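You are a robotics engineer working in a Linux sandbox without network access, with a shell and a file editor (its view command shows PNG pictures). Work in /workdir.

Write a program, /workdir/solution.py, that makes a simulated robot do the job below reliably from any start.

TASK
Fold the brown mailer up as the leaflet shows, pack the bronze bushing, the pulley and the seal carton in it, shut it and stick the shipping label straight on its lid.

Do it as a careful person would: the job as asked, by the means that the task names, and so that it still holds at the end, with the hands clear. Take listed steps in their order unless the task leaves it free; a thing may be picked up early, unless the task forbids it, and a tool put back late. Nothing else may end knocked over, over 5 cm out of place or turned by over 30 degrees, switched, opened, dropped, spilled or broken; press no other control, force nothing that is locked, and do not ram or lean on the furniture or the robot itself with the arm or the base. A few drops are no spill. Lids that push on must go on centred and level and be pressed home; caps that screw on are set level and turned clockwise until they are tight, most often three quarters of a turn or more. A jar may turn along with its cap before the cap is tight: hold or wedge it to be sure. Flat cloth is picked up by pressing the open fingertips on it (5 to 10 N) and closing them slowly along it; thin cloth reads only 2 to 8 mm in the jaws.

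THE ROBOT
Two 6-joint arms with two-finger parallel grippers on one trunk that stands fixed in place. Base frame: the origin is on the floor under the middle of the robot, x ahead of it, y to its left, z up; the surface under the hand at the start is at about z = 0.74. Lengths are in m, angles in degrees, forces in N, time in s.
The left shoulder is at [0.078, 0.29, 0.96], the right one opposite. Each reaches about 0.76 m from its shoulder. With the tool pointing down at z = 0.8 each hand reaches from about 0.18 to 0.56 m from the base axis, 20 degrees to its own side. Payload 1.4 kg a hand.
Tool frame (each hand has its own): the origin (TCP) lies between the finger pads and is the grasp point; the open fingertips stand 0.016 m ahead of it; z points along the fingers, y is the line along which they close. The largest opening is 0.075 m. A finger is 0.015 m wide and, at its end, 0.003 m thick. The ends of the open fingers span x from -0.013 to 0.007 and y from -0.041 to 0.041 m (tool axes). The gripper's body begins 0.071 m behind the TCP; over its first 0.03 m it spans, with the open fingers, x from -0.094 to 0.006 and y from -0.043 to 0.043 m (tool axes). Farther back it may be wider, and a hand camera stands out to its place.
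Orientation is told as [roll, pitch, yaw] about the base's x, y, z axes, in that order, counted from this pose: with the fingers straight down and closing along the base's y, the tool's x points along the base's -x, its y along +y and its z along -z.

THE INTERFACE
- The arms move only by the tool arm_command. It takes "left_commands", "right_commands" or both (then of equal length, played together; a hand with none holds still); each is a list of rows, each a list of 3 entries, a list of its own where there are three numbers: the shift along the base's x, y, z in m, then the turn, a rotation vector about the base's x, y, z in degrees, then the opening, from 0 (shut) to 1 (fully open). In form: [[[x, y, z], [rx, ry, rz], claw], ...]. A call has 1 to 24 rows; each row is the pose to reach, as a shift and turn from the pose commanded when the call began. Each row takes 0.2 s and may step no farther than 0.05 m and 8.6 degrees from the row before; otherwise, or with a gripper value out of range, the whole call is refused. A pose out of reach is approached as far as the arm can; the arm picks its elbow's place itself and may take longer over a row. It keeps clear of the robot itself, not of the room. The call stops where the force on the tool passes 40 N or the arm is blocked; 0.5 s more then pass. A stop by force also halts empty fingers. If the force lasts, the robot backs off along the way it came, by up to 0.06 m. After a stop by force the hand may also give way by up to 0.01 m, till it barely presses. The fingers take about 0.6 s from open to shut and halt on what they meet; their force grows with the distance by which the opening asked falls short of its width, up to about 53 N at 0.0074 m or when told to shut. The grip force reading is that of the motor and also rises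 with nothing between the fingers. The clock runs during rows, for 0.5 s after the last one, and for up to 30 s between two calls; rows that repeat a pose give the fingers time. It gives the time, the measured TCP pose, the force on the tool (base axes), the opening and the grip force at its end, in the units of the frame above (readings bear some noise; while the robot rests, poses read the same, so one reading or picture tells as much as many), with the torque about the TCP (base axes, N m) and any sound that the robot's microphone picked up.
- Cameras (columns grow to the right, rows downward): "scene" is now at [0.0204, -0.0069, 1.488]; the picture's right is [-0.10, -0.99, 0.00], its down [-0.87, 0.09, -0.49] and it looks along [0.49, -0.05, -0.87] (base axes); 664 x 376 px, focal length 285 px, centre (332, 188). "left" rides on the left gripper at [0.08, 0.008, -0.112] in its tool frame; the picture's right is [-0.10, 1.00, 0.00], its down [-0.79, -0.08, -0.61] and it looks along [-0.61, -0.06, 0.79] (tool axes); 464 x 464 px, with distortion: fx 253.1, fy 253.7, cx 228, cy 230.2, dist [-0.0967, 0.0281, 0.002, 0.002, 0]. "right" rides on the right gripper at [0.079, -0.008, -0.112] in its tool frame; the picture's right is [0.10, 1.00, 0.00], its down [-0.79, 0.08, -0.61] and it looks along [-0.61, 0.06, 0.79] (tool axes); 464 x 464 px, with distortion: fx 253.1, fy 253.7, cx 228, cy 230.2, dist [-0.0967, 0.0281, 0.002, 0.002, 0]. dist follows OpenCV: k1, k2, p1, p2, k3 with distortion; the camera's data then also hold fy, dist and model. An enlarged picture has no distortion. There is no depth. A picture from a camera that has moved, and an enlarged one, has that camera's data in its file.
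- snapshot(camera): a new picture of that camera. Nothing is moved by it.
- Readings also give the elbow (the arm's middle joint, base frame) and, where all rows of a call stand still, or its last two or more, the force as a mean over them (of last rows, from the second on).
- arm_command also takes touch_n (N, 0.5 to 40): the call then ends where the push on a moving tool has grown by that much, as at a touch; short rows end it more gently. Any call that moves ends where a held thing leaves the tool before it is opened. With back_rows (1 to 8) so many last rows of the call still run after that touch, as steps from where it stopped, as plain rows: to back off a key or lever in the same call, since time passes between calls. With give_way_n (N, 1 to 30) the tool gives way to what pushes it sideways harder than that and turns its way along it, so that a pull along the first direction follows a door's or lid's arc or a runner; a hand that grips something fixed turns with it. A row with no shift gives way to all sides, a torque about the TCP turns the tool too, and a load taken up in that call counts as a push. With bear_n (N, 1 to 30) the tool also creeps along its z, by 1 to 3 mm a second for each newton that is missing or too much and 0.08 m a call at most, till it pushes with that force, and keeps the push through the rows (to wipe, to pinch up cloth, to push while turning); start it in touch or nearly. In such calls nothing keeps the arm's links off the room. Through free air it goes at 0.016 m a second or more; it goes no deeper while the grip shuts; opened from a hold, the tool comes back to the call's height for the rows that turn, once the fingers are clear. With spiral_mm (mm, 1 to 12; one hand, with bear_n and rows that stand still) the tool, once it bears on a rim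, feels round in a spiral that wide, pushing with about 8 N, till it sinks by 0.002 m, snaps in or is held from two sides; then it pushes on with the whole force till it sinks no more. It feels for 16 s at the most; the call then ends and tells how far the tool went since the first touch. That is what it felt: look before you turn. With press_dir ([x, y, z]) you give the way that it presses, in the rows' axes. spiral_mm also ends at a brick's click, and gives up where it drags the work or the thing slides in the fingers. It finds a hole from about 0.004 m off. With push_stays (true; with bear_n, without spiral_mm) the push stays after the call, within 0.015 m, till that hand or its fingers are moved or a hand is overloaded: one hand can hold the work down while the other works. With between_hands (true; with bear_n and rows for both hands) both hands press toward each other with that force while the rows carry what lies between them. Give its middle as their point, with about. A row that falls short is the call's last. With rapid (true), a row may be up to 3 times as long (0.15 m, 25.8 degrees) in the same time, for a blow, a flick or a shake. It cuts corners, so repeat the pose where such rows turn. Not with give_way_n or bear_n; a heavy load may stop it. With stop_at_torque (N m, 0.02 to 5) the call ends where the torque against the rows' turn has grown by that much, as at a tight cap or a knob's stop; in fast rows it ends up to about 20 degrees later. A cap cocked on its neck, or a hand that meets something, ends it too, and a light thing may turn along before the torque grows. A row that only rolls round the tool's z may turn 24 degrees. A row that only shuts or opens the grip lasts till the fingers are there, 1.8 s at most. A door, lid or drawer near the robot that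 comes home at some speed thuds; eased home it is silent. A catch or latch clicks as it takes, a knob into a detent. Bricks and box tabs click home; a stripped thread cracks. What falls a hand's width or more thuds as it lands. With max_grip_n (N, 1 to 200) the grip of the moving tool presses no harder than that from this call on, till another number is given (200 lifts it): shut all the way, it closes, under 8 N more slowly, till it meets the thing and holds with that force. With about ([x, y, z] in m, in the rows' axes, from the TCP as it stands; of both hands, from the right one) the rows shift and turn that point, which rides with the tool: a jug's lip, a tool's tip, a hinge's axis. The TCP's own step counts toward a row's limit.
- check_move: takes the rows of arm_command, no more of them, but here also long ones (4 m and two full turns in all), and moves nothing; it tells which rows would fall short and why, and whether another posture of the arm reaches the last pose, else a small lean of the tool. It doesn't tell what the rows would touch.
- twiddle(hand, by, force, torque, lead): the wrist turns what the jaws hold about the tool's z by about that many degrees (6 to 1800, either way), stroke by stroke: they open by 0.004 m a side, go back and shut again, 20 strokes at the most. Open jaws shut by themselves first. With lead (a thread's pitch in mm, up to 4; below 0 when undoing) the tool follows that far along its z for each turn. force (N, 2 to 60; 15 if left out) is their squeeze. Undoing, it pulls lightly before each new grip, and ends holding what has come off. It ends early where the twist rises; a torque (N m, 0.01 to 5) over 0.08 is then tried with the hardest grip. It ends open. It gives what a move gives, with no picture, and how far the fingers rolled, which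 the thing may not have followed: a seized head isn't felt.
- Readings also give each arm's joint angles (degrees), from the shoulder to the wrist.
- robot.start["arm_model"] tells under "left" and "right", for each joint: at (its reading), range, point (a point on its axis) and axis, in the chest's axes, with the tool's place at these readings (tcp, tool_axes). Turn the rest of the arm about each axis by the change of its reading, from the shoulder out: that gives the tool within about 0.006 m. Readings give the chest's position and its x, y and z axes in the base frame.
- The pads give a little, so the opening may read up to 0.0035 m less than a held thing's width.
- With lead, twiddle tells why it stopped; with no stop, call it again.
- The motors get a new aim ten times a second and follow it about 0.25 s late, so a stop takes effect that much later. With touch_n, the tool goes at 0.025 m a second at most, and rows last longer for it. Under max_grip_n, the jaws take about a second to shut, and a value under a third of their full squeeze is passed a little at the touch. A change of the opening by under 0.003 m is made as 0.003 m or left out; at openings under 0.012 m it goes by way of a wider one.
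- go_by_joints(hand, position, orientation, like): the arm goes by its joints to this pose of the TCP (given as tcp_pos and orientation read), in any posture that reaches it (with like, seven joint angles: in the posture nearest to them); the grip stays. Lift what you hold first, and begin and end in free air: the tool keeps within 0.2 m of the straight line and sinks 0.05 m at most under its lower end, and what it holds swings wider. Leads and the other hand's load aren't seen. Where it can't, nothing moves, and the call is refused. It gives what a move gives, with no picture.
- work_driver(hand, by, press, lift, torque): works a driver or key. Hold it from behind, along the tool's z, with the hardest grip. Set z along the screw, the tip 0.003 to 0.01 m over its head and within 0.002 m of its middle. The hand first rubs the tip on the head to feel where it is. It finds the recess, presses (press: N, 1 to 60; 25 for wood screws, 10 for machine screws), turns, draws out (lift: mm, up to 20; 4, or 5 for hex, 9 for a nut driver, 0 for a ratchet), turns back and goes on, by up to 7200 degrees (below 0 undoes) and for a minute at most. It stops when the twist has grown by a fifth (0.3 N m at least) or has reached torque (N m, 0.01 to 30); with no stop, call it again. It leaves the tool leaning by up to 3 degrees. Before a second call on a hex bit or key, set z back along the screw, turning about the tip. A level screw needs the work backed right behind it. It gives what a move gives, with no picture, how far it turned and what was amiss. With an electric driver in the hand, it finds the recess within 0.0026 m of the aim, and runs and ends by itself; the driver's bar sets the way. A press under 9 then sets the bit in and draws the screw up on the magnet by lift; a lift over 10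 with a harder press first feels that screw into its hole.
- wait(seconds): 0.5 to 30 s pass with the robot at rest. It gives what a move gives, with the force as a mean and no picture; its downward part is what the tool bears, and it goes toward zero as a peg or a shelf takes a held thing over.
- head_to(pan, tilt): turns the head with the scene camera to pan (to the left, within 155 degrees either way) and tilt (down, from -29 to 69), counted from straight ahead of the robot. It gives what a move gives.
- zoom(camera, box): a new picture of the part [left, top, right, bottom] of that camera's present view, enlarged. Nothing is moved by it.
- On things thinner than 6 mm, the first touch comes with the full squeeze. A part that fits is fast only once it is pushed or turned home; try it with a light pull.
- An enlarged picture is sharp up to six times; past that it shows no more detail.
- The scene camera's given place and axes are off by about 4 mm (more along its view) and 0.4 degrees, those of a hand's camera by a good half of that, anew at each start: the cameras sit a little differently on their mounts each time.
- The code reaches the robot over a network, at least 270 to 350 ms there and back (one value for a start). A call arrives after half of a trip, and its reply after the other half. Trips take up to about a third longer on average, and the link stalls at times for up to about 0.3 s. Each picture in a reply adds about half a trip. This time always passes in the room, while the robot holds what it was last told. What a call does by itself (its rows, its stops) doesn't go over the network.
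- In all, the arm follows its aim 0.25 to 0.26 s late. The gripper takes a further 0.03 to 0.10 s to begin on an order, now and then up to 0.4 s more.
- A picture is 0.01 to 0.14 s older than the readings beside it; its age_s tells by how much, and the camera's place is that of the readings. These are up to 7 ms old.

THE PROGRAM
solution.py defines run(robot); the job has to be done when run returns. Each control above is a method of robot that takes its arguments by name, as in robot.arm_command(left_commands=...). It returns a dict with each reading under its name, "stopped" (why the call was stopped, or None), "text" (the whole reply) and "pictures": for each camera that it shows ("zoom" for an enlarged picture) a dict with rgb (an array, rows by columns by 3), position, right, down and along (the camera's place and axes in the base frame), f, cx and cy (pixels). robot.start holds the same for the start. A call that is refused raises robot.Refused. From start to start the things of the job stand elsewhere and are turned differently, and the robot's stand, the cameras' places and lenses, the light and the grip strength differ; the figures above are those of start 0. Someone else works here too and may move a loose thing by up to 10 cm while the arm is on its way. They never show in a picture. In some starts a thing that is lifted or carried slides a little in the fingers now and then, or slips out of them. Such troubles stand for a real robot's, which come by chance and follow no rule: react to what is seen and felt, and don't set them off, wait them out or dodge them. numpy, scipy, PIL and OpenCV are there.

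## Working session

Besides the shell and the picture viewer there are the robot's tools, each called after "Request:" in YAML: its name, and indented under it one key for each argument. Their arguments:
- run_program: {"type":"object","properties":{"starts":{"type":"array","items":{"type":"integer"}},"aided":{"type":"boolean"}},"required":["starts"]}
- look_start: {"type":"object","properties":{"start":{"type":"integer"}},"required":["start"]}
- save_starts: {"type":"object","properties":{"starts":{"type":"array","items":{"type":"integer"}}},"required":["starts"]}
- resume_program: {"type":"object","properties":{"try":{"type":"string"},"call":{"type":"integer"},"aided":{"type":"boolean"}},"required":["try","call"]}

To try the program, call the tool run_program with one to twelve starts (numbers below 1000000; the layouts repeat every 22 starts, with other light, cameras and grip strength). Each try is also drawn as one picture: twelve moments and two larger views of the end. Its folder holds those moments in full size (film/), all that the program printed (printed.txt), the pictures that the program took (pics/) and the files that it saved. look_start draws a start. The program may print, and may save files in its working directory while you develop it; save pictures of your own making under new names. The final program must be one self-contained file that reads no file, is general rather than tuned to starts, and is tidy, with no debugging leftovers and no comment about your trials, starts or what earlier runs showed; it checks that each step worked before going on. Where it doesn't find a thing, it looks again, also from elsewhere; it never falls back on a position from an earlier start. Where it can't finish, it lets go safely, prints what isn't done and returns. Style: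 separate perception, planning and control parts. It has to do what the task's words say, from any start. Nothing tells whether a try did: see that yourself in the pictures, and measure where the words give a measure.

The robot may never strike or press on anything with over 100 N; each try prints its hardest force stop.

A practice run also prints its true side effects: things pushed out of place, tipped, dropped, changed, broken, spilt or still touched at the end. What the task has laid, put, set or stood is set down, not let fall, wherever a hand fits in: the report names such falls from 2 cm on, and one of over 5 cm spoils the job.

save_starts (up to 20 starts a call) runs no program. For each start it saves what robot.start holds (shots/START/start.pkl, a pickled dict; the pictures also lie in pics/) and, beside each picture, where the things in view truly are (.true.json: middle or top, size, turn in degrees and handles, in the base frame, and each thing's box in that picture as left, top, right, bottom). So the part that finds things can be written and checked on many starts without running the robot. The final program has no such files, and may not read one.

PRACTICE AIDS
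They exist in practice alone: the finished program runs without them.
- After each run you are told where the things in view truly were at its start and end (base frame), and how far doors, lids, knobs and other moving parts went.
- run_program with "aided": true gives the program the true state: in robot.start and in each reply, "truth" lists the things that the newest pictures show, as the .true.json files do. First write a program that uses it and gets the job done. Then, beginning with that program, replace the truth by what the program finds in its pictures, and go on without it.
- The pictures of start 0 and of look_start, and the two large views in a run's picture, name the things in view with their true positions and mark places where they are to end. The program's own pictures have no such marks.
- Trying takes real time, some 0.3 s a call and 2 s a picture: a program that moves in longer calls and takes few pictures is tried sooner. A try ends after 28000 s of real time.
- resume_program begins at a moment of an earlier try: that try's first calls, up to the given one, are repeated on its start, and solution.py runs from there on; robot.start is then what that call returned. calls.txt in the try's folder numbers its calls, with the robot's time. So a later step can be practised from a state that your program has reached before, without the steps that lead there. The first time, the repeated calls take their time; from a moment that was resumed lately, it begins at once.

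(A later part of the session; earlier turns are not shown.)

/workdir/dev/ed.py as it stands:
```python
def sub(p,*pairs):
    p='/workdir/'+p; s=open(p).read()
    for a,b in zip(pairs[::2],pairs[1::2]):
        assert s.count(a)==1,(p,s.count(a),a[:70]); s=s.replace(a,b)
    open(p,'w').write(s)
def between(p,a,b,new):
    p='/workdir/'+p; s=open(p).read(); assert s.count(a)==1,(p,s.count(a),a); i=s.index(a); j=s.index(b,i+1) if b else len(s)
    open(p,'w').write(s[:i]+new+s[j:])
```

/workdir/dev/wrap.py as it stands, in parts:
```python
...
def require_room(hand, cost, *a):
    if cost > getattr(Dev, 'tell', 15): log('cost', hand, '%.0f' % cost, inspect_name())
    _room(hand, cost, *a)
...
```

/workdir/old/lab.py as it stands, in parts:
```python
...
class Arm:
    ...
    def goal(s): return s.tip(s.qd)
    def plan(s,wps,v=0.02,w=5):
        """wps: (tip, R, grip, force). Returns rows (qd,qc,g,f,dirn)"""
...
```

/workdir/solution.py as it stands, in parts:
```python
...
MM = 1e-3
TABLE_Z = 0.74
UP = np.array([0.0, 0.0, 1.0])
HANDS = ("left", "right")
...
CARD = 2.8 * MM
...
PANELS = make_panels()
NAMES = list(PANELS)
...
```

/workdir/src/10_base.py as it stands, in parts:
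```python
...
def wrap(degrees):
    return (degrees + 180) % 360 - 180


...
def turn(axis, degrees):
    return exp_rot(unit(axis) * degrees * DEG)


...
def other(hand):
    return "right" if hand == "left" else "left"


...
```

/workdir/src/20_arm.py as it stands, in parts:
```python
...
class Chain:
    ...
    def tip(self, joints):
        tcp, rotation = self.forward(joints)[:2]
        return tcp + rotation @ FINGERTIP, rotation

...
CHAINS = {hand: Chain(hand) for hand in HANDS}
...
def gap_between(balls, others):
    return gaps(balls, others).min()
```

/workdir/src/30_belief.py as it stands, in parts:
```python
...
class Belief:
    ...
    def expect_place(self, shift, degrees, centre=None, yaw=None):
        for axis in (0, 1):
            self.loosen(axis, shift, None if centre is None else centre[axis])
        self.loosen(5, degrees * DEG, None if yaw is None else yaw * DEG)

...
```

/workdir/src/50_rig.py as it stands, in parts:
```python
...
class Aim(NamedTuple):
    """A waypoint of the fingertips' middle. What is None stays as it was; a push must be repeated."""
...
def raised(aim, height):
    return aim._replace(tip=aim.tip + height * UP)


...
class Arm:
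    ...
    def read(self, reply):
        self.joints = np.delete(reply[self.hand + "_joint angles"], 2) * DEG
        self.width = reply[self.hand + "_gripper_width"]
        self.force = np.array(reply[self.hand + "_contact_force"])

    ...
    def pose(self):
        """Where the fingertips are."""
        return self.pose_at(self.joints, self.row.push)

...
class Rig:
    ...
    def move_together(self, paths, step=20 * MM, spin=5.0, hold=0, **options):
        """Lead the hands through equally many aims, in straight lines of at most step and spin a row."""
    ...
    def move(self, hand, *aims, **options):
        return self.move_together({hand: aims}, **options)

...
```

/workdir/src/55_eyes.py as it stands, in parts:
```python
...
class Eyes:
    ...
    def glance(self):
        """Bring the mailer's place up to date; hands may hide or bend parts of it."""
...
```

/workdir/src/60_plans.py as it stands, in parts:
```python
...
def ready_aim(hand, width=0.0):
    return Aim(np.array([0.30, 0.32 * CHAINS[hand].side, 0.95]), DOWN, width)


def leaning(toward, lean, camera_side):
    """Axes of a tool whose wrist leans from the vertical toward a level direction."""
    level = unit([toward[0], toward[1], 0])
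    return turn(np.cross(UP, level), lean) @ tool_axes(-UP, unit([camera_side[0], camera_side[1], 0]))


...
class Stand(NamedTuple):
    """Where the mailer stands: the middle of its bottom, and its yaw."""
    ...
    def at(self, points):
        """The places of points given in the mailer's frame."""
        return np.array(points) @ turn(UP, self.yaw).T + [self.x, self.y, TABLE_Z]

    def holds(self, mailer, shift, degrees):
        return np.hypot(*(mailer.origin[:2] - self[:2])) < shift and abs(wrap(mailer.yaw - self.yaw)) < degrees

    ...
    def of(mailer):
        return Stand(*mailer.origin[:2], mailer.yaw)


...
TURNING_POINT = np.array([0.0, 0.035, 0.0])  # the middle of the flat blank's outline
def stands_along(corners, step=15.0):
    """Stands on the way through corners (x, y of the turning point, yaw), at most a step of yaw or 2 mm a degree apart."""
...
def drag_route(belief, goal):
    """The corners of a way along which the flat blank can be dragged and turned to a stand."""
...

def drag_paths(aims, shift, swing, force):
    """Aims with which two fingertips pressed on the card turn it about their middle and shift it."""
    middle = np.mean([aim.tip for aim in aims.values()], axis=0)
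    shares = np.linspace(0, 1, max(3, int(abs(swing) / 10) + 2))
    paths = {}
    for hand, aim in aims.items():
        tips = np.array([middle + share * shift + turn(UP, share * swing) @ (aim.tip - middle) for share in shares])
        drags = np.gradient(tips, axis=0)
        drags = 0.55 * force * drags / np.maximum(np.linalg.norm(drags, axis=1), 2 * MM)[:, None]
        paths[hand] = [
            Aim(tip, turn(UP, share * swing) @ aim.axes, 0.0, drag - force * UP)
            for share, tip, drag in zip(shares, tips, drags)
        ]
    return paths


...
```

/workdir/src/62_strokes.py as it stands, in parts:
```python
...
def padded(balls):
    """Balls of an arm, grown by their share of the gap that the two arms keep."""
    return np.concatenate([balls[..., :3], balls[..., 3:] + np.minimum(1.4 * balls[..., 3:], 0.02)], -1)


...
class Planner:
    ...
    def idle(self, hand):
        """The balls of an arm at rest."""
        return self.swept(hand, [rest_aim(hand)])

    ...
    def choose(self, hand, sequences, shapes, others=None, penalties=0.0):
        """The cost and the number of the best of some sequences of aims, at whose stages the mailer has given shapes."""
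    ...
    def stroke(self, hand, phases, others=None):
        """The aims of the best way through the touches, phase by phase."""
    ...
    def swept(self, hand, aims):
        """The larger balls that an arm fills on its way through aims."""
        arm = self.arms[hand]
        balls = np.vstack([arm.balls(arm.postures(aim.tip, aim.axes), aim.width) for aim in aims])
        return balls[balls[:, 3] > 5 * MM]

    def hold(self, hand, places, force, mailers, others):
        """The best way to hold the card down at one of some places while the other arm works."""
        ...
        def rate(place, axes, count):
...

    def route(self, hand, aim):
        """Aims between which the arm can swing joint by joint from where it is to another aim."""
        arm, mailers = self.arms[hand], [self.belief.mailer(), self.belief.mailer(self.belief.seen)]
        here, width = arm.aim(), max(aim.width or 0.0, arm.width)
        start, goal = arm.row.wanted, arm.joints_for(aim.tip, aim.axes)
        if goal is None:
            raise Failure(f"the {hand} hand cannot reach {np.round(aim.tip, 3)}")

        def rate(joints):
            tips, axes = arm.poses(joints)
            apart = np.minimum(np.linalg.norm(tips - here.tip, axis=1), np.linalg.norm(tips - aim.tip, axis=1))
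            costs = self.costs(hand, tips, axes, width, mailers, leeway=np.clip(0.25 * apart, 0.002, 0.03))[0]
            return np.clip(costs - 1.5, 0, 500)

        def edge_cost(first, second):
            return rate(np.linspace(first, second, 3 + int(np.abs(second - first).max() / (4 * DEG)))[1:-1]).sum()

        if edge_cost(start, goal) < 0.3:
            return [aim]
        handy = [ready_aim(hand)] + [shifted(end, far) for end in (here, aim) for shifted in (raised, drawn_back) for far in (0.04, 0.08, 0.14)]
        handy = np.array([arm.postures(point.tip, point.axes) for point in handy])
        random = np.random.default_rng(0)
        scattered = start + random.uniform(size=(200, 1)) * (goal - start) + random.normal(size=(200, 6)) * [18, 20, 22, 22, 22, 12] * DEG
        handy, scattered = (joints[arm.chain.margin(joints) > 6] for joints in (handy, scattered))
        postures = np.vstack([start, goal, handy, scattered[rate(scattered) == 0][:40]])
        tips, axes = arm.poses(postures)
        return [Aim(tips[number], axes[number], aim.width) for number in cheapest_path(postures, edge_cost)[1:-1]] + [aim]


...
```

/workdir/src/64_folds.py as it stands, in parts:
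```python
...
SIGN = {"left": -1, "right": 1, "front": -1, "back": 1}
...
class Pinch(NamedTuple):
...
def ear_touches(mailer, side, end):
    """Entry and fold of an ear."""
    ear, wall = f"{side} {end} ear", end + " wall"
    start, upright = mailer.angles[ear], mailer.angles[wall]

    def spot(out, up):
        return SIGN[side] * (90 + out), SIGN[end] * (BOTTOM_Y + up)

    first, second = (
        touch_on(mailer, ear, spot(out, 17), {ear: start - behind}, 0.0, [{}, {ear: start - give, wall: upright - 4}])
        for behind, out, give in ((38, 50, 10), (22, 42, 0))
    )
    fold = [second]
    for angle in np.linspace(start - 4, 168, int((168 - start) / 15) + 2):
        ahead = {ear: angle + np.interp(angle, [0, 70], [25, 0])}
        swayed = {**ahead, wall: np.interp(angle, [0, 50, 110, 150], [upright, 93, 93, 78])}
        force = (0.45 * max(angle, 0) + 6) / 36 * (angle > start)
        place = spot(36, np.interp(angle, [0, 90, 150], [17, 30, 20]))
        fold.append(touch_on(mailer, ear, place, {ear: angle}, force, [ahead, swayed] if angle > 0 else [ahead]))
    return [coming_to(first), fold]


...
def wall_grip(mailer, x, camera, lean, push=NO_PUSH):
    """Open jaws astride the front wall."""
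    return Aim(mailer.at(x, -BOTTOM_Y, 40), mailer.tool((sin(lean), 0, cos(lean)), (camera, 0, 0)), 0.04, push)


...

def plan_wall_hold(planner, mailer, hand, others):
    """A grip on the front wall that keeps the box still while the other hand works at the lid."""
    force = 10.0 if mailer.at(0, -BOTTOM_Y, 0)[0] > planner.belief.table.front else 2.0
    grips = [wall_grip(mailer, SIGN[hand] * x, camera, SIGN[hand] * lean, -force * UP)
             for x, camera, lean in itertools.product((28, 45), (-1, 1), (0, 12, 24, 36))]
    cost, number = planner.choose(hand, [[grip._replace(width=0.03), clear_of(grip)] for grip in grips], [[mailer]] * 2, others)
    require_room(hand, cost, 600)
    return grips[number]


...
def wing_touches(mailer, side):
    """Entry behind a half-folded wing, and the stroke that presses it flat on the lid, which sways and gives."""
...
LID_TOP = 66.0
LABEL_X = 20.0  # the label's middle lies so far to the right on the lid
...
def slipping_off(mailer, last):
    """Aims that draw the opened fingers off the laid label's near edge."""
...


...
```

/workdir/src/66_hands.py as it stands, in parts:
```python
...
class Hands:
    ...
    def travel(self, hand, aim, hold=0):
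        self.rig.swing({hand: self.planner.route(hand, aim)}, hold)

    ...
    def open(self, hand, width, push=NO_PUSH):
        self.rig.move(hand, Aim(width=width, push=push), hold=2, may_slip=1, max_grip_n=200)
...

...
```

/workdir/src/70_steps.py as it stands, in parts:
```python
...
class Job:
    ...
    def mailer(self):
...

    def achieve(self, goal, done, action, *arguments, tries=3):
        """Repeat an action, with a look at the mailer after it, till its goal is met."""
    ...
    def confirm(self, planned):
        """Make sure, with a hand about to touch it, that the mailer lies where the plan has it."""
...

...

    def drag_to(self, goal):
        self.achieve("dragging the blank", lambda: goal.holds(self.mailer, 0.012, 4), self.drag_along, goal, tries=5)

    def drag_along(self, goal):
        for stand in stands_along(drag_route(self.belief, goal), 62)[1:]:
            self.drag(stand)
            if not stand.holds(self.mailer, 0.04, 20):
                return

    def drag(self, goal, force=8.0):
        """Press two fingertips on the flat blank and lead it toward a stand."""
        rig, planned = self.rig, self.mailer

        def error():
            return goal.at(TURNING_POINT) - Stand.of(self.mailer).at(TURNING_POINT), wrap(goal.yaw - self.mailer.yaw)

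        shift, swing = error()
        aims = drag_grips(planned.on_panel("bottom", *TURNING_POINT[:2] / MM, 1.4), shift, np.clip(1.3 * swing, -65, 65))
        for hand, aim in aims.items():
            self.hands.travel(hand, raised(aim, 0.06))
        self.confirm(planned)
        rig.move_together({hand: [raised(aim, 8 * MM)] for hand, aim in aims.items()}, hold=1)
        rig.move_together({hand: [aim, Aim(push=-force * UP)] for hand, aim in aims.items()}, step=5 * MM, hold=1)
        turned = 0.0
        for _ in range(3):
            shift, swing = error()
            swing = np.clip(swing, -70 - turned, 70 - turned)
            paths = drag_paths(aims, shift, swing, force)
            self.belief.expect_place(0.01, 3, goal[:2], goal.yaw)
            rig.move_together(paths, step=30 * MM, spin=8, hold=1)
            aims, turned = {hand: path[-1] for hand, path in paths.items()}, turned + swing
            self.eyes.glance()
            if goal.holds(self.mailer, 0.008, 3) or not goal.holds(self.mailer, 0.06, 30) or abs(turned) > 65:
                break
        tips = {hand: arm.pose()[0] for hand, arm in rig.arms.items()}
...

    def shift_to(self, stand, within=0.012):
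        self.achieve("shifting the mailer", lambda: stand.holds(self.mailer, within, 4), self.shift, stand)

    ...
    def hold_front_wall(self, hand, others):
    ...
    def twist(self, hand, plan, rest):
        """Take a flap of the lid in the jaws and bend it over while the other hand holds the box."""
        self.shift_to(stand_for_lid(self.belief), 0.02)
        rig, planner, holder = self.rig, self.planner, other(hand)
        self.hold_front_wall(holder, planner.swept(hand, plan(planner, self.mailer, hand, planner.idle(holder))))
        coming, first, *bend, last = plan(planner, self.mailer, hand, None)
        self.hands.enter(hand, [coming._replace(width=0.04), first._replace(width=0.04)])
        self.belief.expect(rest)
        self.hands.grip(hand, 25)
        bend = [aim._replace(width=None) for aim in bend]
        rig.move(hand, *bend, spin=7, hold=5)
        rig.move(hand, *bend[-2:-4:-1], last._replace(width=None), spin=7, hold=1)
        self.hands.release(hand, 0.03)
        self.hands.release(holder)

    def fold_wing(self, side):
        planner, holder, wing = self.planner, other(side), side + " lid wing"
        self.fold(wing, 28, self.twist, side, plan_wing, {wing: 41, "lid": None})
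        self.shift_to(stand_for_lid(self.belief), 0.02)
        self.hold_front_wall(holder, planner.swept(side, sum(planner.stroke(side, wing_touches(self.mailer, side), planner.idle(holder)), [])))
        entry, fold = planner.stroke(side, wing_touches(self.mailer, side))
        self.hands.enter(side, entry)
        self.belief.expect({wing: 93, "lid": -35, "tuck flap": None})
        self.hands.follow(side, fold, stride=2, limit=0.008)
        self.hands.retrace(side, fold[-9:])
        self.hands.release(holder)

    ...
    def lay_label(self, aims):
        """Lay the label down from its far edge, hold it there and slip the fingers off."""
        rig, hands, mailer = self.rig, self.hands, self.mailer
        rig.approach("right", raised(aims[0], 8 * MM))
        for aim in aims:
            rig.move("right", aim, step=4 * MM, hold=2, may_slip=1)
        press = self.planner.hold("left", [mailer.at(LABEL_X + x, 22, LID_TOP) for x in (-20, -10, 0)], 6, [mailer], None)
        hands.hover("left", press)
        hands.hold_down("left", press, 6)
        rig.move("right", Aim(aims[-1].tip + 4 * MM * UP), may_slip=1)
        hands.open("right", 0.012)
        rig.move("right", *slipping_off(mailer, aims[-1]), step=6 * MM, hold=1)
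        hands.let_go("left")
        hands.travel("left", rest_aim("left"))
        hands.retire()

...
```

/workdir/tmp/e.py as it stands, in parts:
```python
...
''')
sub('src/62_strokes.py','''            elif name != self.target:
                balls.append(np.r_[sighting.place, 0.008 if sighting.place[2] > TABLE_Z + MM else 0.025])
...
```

```bash
cd /workdir && grep -n "def shutting\|def lid_seen\|def backing_touches\|def swing_lid_down\|def plan_drag\|def drag_grips" src/*.py && sed -n '/    def shut(self)/,/    def label(self)/p' src/70_steps.py && cat dev/wrap.py | sed -n 1,200p | grep -n "def \|^class " && cat dev/dd.sh
```

```text
src/37_shape.py:146:def lid_seen(mailer, view, camera):
src/60_plans.py:182:def drag_grips(pivot, shift, swing):
src/64_folds.py:325:def shutting(mailer):
src/64_folds.py:372:def backing_touches(mailer, hand):
src/70_steps.py:490:    def swing_lid_down(self):
    def shut(self):
        self.fold_lid_flaps()
        self.achieve("the lid", lambda: self.mailer.angles["lid"] > 86, self.shut_lid, tries=5)

    def shut_lid(self):
        if self.mailer.angles["lid"] > 58:
            self.press_lid()
        else:
            self.swing_lid_down()

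    def swing_lid_down(self):
        rig, hands, planned = self.rig, self.hands, self.mailer
        hand, aims = plan_shut(self.planner, planned)
        backer, backed = other(hand), planned.angles["lid"] >= 20  # a lid that has been bent over before gives the hand no counter-push
        if backed:
            entry, = self.planner.stroke(backer, backing_touches(planned, backer), self.planner.swept(hand, aims))
            hands.travel(backer, entry[0])
        hands.travel(hand, drawn_back(aims[0], 0.04)._replace(push=NO_PUSH))
        self.confirm(planned)
        if backed:
            hands.holder = backer
            rig.move(backer, *entry[1:-1])
            rig.approach(backer, entry[-1])
        rig.approach(hand, drawn_back(aims[0], 0.012)._replace(push=NO_PUSH))
        self.belief.expect({"lid": 78, "tuck flap": 100})
        hands.follow(hand, aims, limit=0.015, step=8 * MM)
        rig.wait(1)
        hands.let_go(hand)
        if backed:
            hands.retrace(backer, entry[-2:])

    def press_lid(self, hand="left"):
        planned = self.mailer
        entry, push = self.planner.stroke(hand, press_touches(planned))
        self.hands.travel(hand, entry[0])
        self.confirm(planned)
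        self.rig.approach(hand, entry[-1])
        self.hands.follow(hand, push, limit=0.006, step=5 * MM)
        self.rig.wait(2)
        self.belief.expect({"lid": 88})
        self.hands.let_go(hand)

    def label(self):
7:def log(*a): builtins.print('  ' * Dev.depth + ' '.join(map(str, a)), file=_log, flush=True)
8:def print(*a): log('!!', *a)
10:class Dev:
13:class Proxy:
14:    def __init__(s, robot): s._r = robot; s.start = robot.start; s.Refused = robot.Refused; s.note(robot.start)
15:    def note(s, r):
20:    def __getattr__(s, name):
21:        def call(**kw):
29:def viewdata(v, rgb=True): return (v.name, {k: x for k, x in v.picture.items() if rgb or k != 'rgb'}, v.joints, v.widths)
30:def plain(b):
33:def unplain(b, d):
37:def snapshot_state(job):
42:def restore_state(job, blob):
48:def mark(): Dev.marks[str(Dev.n)] = snapshot_state(Dev.job)
49:def changed():
52:def where():
54:def wrapped(cls, name, after, before=None):
56:    def g(s, *a, **k):
61:def play(s, rows, hold=0, may_slip=0, **o):
71:def _view(s, v, a, t):
76:def _look(tag):
77:    def after(s, r, a, t):
83:def _thing(name, r, tag):
90:def require_room(hand, cost, *a):
94:def best_option(options):
102:def plan_label(p, m):
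105:def plan_carry(*a):
108:def inspect_name(): return '<'.join(f.name for f in traceback.extract_stack()[-3:-5:-1])
110:def achieve(s, goal, done, action, *arguments, **k):
111:    def act(*a):
118:def run(robot):
#!/bin/bash
# dev/dd.sh START [LAST] [python]: dry run from the end of the bearings
cd /workdir; d=$(ls -d runs/087_start$1 | tail -1); m=$(python3 -c "import pickle;print(list(pickle.load(open('$d/marks.pkl','rb')))[-1])")
OMP_NUM_THREADS=1 OPENBLAS_NUM_THREADS=1 timeout 560 python3 dev/dry.py $(basename $d) $m ${2:-8} "Dev.step=1;$3" > tmp/dry$1.txt 2>&1
```

```bash
cd /workdir && python3 - <<'EOF'
import sys; sys.path.insert(0,'dev')
from ed import *
s=open('src/60_plans.py').read()
s=s[:s.index('def drag_paths(')]+'''DRAG_FORCE = 8.0
DRAG_PANELS = [name for name in NAMES if name != "bottom" and not name.endswith("top")]


def drag_path(aim, start, end):
    """The aims with which a fingertip, pressed on the card, goes along as the blank moves from one stand to another."""
    swing, first, last = wrap(end.yaw - start.yaw), start.at(TURNING_POINT), end.at(TURNING_POINT)
    shares = np.linspace(0, 1, max(3, int(abs(swing) / 10) + 2))
    tips = np.array([first + share * (last - first) + turn(UP, share * swing) @ (aim.tip - first) for share in shares])
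    drags = np.gradient(tips, axis=0)
    drags = 0.55 * drags / np.maximum(np.linalg.norm(drags, axis=1), 2 * MM)[:, None]
    return [Aim(tip, turn(UP, share * swing) @ aim.axes, 0.0, DRAG_FORCE * (drag - UP)) for share, tip, drag in zip(shares, tips, drags)]


def plan_drag(planner, mailer, goal):
    """Where and how the two fingertips are set on the flat blank to drag it to a stand.

    They hold little better than the table does, so they go far apart and on small panels, whose corners travel as they do.
    """
    start, options = Stand.of(mailer), {hand: [] for hand in HANDS}
    swing = wrap(goal.yaw - start.yaw)
    for name, hand in itertools.product(DRAG_PANELS, HANDS):
        outline = np.c_[PANELS[name].outline, np.full(len(PANELS[name].outline), CARD)]
        points = np.vstack([(outline.min(0) + outline.max(0)) / 2, outline])
        before, after = start.at(points), goal.at(points)
        if min(before[0, 0], after[0, 0]) < planner.belief.table.front + 0.015:
            continue
        to_base, ways = CHAINS[hand].base - (before[0] + after[0]) / 2, list(itertools.product((0, 12, 27, 42), (0, 90, 180, 270)))
        aims = [Aim(before[0], turn(UP, -swing / 2) @ leaning(to_base, lean, turn(UP, roll) @ to_base), 0.0) for lean, roll in ways]
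        paths = [[raised(path[step], 3 * MM) for step in (0, len(path) // 2, -1)] for path in (drag_path(aim, start, goal) for aim in aims)]
        cost, number = planner.choose(hand, paths, [[mailer]] * 3, planner.idle(other(hand)), np.array([(lean / 30) ** 2 for lean, _ in ways]))
        if cost < 30:
            travel = np.linalg.norm(after - before, axis=1)
            options[hand].append((cost, travel[0], travel[1:].mean(), aims[number], [planner.swept(hand, [aim]) for aim in paths[number]]))
    best = (np.inf, None)
    for left, right in itertools.product(*options.values()):
        cost = left[0] + right[0] + 60 * (left[2] + right[2]) / (left[1] + right[1]) - 60 + 1 / max(np.linalg.norm(left[3].tip - right[3].tip), MM)
        if cost < best[0] and all(gap_between(padded(a), padded(b)) > 0.01 for a, b in zip(left[4], right[4])):
            best = cost, dict(zip(HANDS, (left[3], right[3])))
    require_room("right", best[0])
    return best[1]
'''
open('src/60_plans.py','w').write(s)
between('src/70_steps.py','    def drag_to(self, goal):','    def shift_to(','''    def drag_to(self, goal):
        self.achieve("dragging the blank", lambda: goal.holds(self.mailer, 0.012, 4), self.drag_along, goal, tries=5)

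    def drag_along(self, goal):
        for _ in range(4):
            stands = [stand for stand in stands_along(drag_route(self.belief, goal), 50) if not stand.holds(self.mailer, 0.02, 6)]
            self.drag(stands[0] if stands else goal)
            if goal.holds(self.mailer, 0.012, 4):
                return

    def drag(self, goal):
        """Press two fingertips on the flat blank and lead it toward a stand."""
        rig, planned, down = self.rig, self.mailer, -DRAG_FORCE * UP
        aims = plan_drag(self.planner, planned, goal)
        for hand in HANDS:
            if rig.arms[hand].pose()[0][2] < TABLE_Z + 0.15:
                self.hands.travel(hand, ready_aim(hand))
        for hand, aim in aims.items():
            self.hands.travel(hand, raised(aim, 0.06))
        self.confirm(planned)
        rig.move_together({hand: [raised(aim, 8 * MM)] for hand, aim in aims.items()}, hold=1)
        rig.move_together({hand: [aim, Aim(push=down)] for hand, aim in aims.items()}, step=5 * MM, hold=1)
        for _ in range(2):
            paths = {hand: drag_path(aim, Stand.of(self.mailer), goal) for hand, aim in aims.items()}
            self.belief.expect_place(0.01, 3, goal[:2], goal.yaw)
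            rig.move_together(paths, step=30 * MM, spin=8, hold=1)
            aims = {hand: path[-1] for hand, path in paths.items()}
            self.eyes.glance()
            if goal.holds(self.mailer, 0.008, 3) or not goal.holds(self.mailer, 0.025, 8):
                break
        tips = {hand: arm.pose()[0] for hand, arm in rig.arms.items()}
        rig.move_together({hand: [Aim(tip, push=down), Aim(), Aim(tip + 0.07 * UP)] for hand, tip in tips.items()})

''')
# holder-aware planning
sub('src/64_folds.py','''def plan_wall_hold(''','''def holder_room(planner, mailer, hand):
    """The least room that a hand needs to hold the front wall."""
    return planner.swept(hand, [wall_grip(mailer, SIGN[hand] * 45, SIGN[hand], SIGN[hand] * 36)])


def plan_wall_hold(''')
sub('src/70_steps.py','plan(planner, self.mailer, hand, planner.idle(holder))))','plan(planner, self.mailer, hand, holder_room(planner, self.mailer, holder))))',
'''        self.hold_front_wall(holder, planner.swept(side, sum(planner.stroke(side, wing_touches(self.mailer, side), planner.idle(holder)), [])))
''','''        phases = planner.stroke(side, wing_touches(self.mailer, side), holder_room(planner, self.mailer, holder))
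        self.hold_front_wall(holder, planner.swept(side, sum(phases, [])))
''',
'''        press = self.planner.hold("left", [mailer.at(LABEL_X + x, 22, LID_TOP) for x in (-20, -10, 0)], 6, [mailer], None)
''','''        leaving = slipping_off(mailer, aims[-1])
        press = self.planner.hold("left", [mailer.at(LABEL_X + x, 22, LID_TOP) for x in (-20, -10, 0)], 6, [mailer],
                                  self.planner.swept("right", aims[-1:] + leaving))
''',
'''rig.move("right", *slipping_off(mailer, aims[-1]), step=6 * MM, hold=1)''','''rig.move("right", *leaving, step=6 * MM, hold=1)''')
# ears
sub('src/64_folds.py','''    start, upright = mailer.angles[ear], mailer.angles[wall]
''','''    start, upright = mailer.angles[ear], mailer.angles[wall]
    low = 12 if end == "front" else 17  # a higher push would tip the light front wall over till the ear scrapes
''','spot(out, 17), {ear: start - behind}','spot(out, low + 2 * (end == "front")), {ear: start - behind}',
'np.interp(angle, [0, 90, 150], [17, 30, 20])','np.interp(angle, [5, 55, 90, 150], [low, 24, 30, 20])')
# low carry
sub('src/62_strokes.py','''            return np.clip(costs - 1.5, 0, 500)
''','''            return np.clip(costs - 1.5, 0, 500) + low * np.maximum(tips[:, 2] - max(here.tip[2], aim.tip[2]) - 0.04, 0) / 0.1
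''','''    def route(self, hand, aim):
        """Aims between which the arm can swing joint by joint from where it is to another aim."""''','''    def route(self, hand, aim, low=False):
        """Aims between which the arm can swing joint by joint from where it is to another aim; with a load, low ones."""''',
'scattered[rate(scattered) == 0][:40]])','scattered[rate(scattered) <= 0.3 * low][:40]])')
sub('src/66_hands.py','self.planner.route(hand, aim)}','self.planner.route(hand, aim, hand in self.gripping)}')
EOF
grep -n "ready_aim\|def gap_between" -r src | head -20; sed -n 88,135p dev/wrap.py
```

```text
src/62_strokes.py:211:        handy = [ready_aim(hand)] + [shifted(end, far) for end in (here, aim) for shifted in (raised, drawn_back) for far in (0.04, 0.08, 0.14)]
src/60_plans.py:14:def ready_aim(hand, width=0.0):
src/70_steps.py:81:        rig.swing({hand: [ready_aim(hand)]})
src/70_steps.py:86:                rig.swing({hand: [ready_aim(hand)]}, hold=2)
src/70_steps.py:92:        rig.swing({hand: [ready_aim(hand), rest_aim(hand)]})
src/70_steps.py:122:                self.hands.travel(hand, ready_aim(hand))
src/20_arm.py:170:def gap_between(balls, others):
wrapped(Eyes, 'find_flat_blank', lambda s, r, a, t: log('table %.3f %.3f' % (s.belief.table.front, s.belief.table.back), where()))
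_room = require_room
def require_room(hand, cost, *a):
    if cost > getattr(Dev, 'tell', 15): log('cost', hand, '%.0f' % cost, inspect_name())
    _room(hand, cost, *a)
_best = best_option
def best_option(options):
    hand, plan = _best(options); a = plan if isinstance(plan, (Pinch, Carry)) else None
    M = Dev.job.mailer; cost = min(o[0] for o in options)
    if isinstance(plan, Pinch): log('pinch', hand, np.round((plan.hinge - M.origin) @ M.axes * 1e3)[:2], 'z', np.round(plan.axes[:, 2] @ M.axes, 2).tolist(), 'tilt', plan.tilt, 'cost %.1f' % cost)
    elif isinstance(plan, Carry): log('carry lean %.0f cost %.1f' % (np.degrees(np.arccos(-plan.take.axes[2, 2])), cost))
    else: log('plan', hand, 'z', np.round(plan[0].axes[:, 2] @ M.axes, 2).tolist(), 'x', np.round(plan[0].axes[:, 0] @ M.axes, 1).tolist(), 'cost %.1f' % cost)
    return hand, plan
_pl = plan_label
def plan_label(p, m):
    r = _pl(p, m); log('label at yaw %.0f' % m.yaw, [int(v) for v in r[2]], 'take lean %.0f' % np.degrees(np.arccos(-r[1][0].axes[2, 2])), 'cost %.1f' % r[0]); return r
_carry = plan_carry
def plan_carry(*a):
    c = _carry(*a); M = Dev.job.mailer
    log('carry take lean %.0f put tilt %.0f z' % (np.degrees(np.arccos(-c.take.axes[2, 2])), np.degrees(np.arccos(min(c.put.axes[2] @ c.take.axes[2], 1)))), np.round(c.put.axes[:, 2] @ M.axes, 2).tolist(), 'x', np.round(c.put.axes[:, 0] @ M.axes, 1).tolist()); return c
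def inspect_name(): return '<'.join(f.name for f in traceback.extract_stack()[-3:-5:-1])
_achieve = Job.achieve
def achieve(s, goal, done, action, *arguments, **k):
    def act(*a):
        mark()
        log('#%d > %s' % (Dev.n, goal)); builtins.print('>', goal, file=_trace); Dev.depth += 1
        try: action(*a)
        finally: Dev.depth -= 1
    _achieve(s, goal, done, act, *arguments, **k)
Job.achieve = achieve
def run(robot):
    if 'left_tcp_pos' not in robot.start: robot.start.update({k: v for k, v in pickle.load(open('/workdir/shots/0/start.pkl', 'rb')).items() if k != 'truth'})
    job = Dev.job = Job(Proxy(robot)); t = time.time()
    if 'RESUME' in globals(): restore_state(job, RESUME)
    try:
        if 'experiment' in globals() and experiment(job): return
        for Dev.step, (name, step) in list(enumerate(job.steps()))[Dev.step:LAST + 1]:
            mark(); log('#%d == %s (%.0f s)' % (Dev.n, name, time.time() - t)); step()
        log('FINISHED'); mark()
    except Failure as e: Dev.depth = 0; log('FAILED', e)
    except Exception: Dev.depth = 0; log('CRASH', traceback.format_exc()[-900:])
    finally:
        pickle.dump(Dev.views, open('views.pkl', 'wb')); pickle.dump(Dev.marks, open('marks.pkl', 'wb')); log('calls', Dev.n, 'real %.0f s' % (time.time() - t))
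```

```bash
cd /workdir && wc -l src/*.py && cat dev/dd.sh && cat dev/dry.py
```

```text
   251 src/10_base.py
   171 src/20_arm.py
   180 src/30_belief.py
   199 src/35_edges.py
   171 src/37_shape.py
   118 src/40_things.py
   289 src/50_rig.py
   144 src/55_eyes.py
   206 src/60_plans.py
   235 src/62_strokes.py
   550 src/64_folds.py
   131 src/66_hands.py
   605 src/70_steps.py
  3250 total
#!/bin/bash
# dev/dd.sh START [LAST] [python]: dry run from the end of the bearings
cd /workdir; d=$(ls -d runs/087_start$1 | tail -1); m=$(python3 -c "import pickle;print(list(pickle.load(open('$d/marks.pkl','rb')))[-1])")
OMP_NUM_THREADS=1 OPENBLAS_NUM_THREADS=1 timeout 560 python3 dev/dry.py $(basename $d) $m ${2:-8} "Dev.step=1;$3" > tmp/dry$1.txt 2>&1
"python3 dev/dry.py RUN MARK [LAST] [python] : runs the plans with an ideal robot and ideal card"
import sys,os; sys.path.insert(0,'/workdir/dev'); import mk,pickle,numpy as np
os.makedirs('/workdir/tmp/dry%d'%os.getpid(),exist_ok=True); os.chdir('/workdir/tmp/dry%d'%os.getpid())
exec(compile(mk.source(sys.argv[3] if len(sys.argv)>3 else 8),'solution.py','exec'))
def log(*a): builtins.print('  '*Dev.depth+' '.join(map(str,a)),flush=True)
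Dev.tell=float(os.environ.get('TELL',8))
class R:
    start=pickle.load(open('/workdir/shots/5/start.pkl','rb')); Refused=KeyError
job=Dev.job=Job(R()); restore_state(job,mk.blob(*sys.argv[1:3])[1]); B=job.belief
def play(s,rows,hold=0,may_slip=0,**o):
    n=max(map(len,rows.values())); gap=1; mar=99; low=9; body=9
    for k in range(n):
        for h,r in rows.items(): a=s.arms[h]; a.row=r[min(k,len(r)-1)]; a.joints=a.row.wanted; a.width=max(a.row.width,getattr(Dev,'held',{}).get(h,0)); mar=min(mar,a.chain.margin(a.joints))
        L={h:a.balls() for h,a in s.arms.items()}
        gap=min(gap,gap_between(*L.values())); low=min([low]+[(L[h][66:,2]-L[h][66:,3]).min()-TABLE_Z for h in rows]); body=min([body]+[room_to_body(s.arms[h].chain.balls(s.arms[h].row.command,s.arms[h].width)[:-12]).min() for h in rows])
    Dev.n+=1
    if gap<0.022 or mar<4 or low<0.008 or body<-0.006: log('!',[f.name for f in traceback.extract_stack()[-5:-1]],list(rows),'gap %.0f margin %.0f low %.0f body %.0f'%(gap*1e3,mar,low*1e3,body*1e3))
    return {}
Rig.play=play; Rig.settle=Rig.turn_head=Rig.wait=Rig.resync=lambda *a,**k:None
def look(s,**k): B.trust(B.mean[:22].copy(),.01,3,2); B.seen=B.mean[:22].copy()
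def glance(s): B.seen[:6]=B.mean[:6]
Eyes.look,Eyes.glance=look,glance
Eyes.find=lambda s,n:B.things[n]; Eyes.sight_from=lambda s,h,n,*a:B.things[n]
Eyes.spot=lambda s,n,near,reach=.05:Sighting(near,job.mailer.yaw,float(reach>.04))
_grip=Hands.grip
def grip(s,h,f,width=0.0,push=NO_PUSH):
    t=job.planner.target; Dev.held={h:Dev.cw-.002 if t in PARTS else .058 if width else 0}; job.rig.clicks+=1; return _grip(s,h,f,width,push)
_pc=plan_carry
def plan_carry(*a):
    c=_pc(*a); Dev.cw=c.width; return c
_open=Hands.open
def open_(s,*a): Dev.held={}; _open(s,*a)
Hands.grip,Hands.open=grip,open_
if len(sys.argv)>4: exec(sys.argv[4])
t=time.time()
for Dev.step,(name,step) in list(enumerate(job.steps()))[Dev.step:LAST+1]:
    log('#%d == %s (%.0f s)'%(Dev.n,name,time.time()-t)); step()
log('ok',Dev.n,'%.0f s'%(time.time()-t))
```

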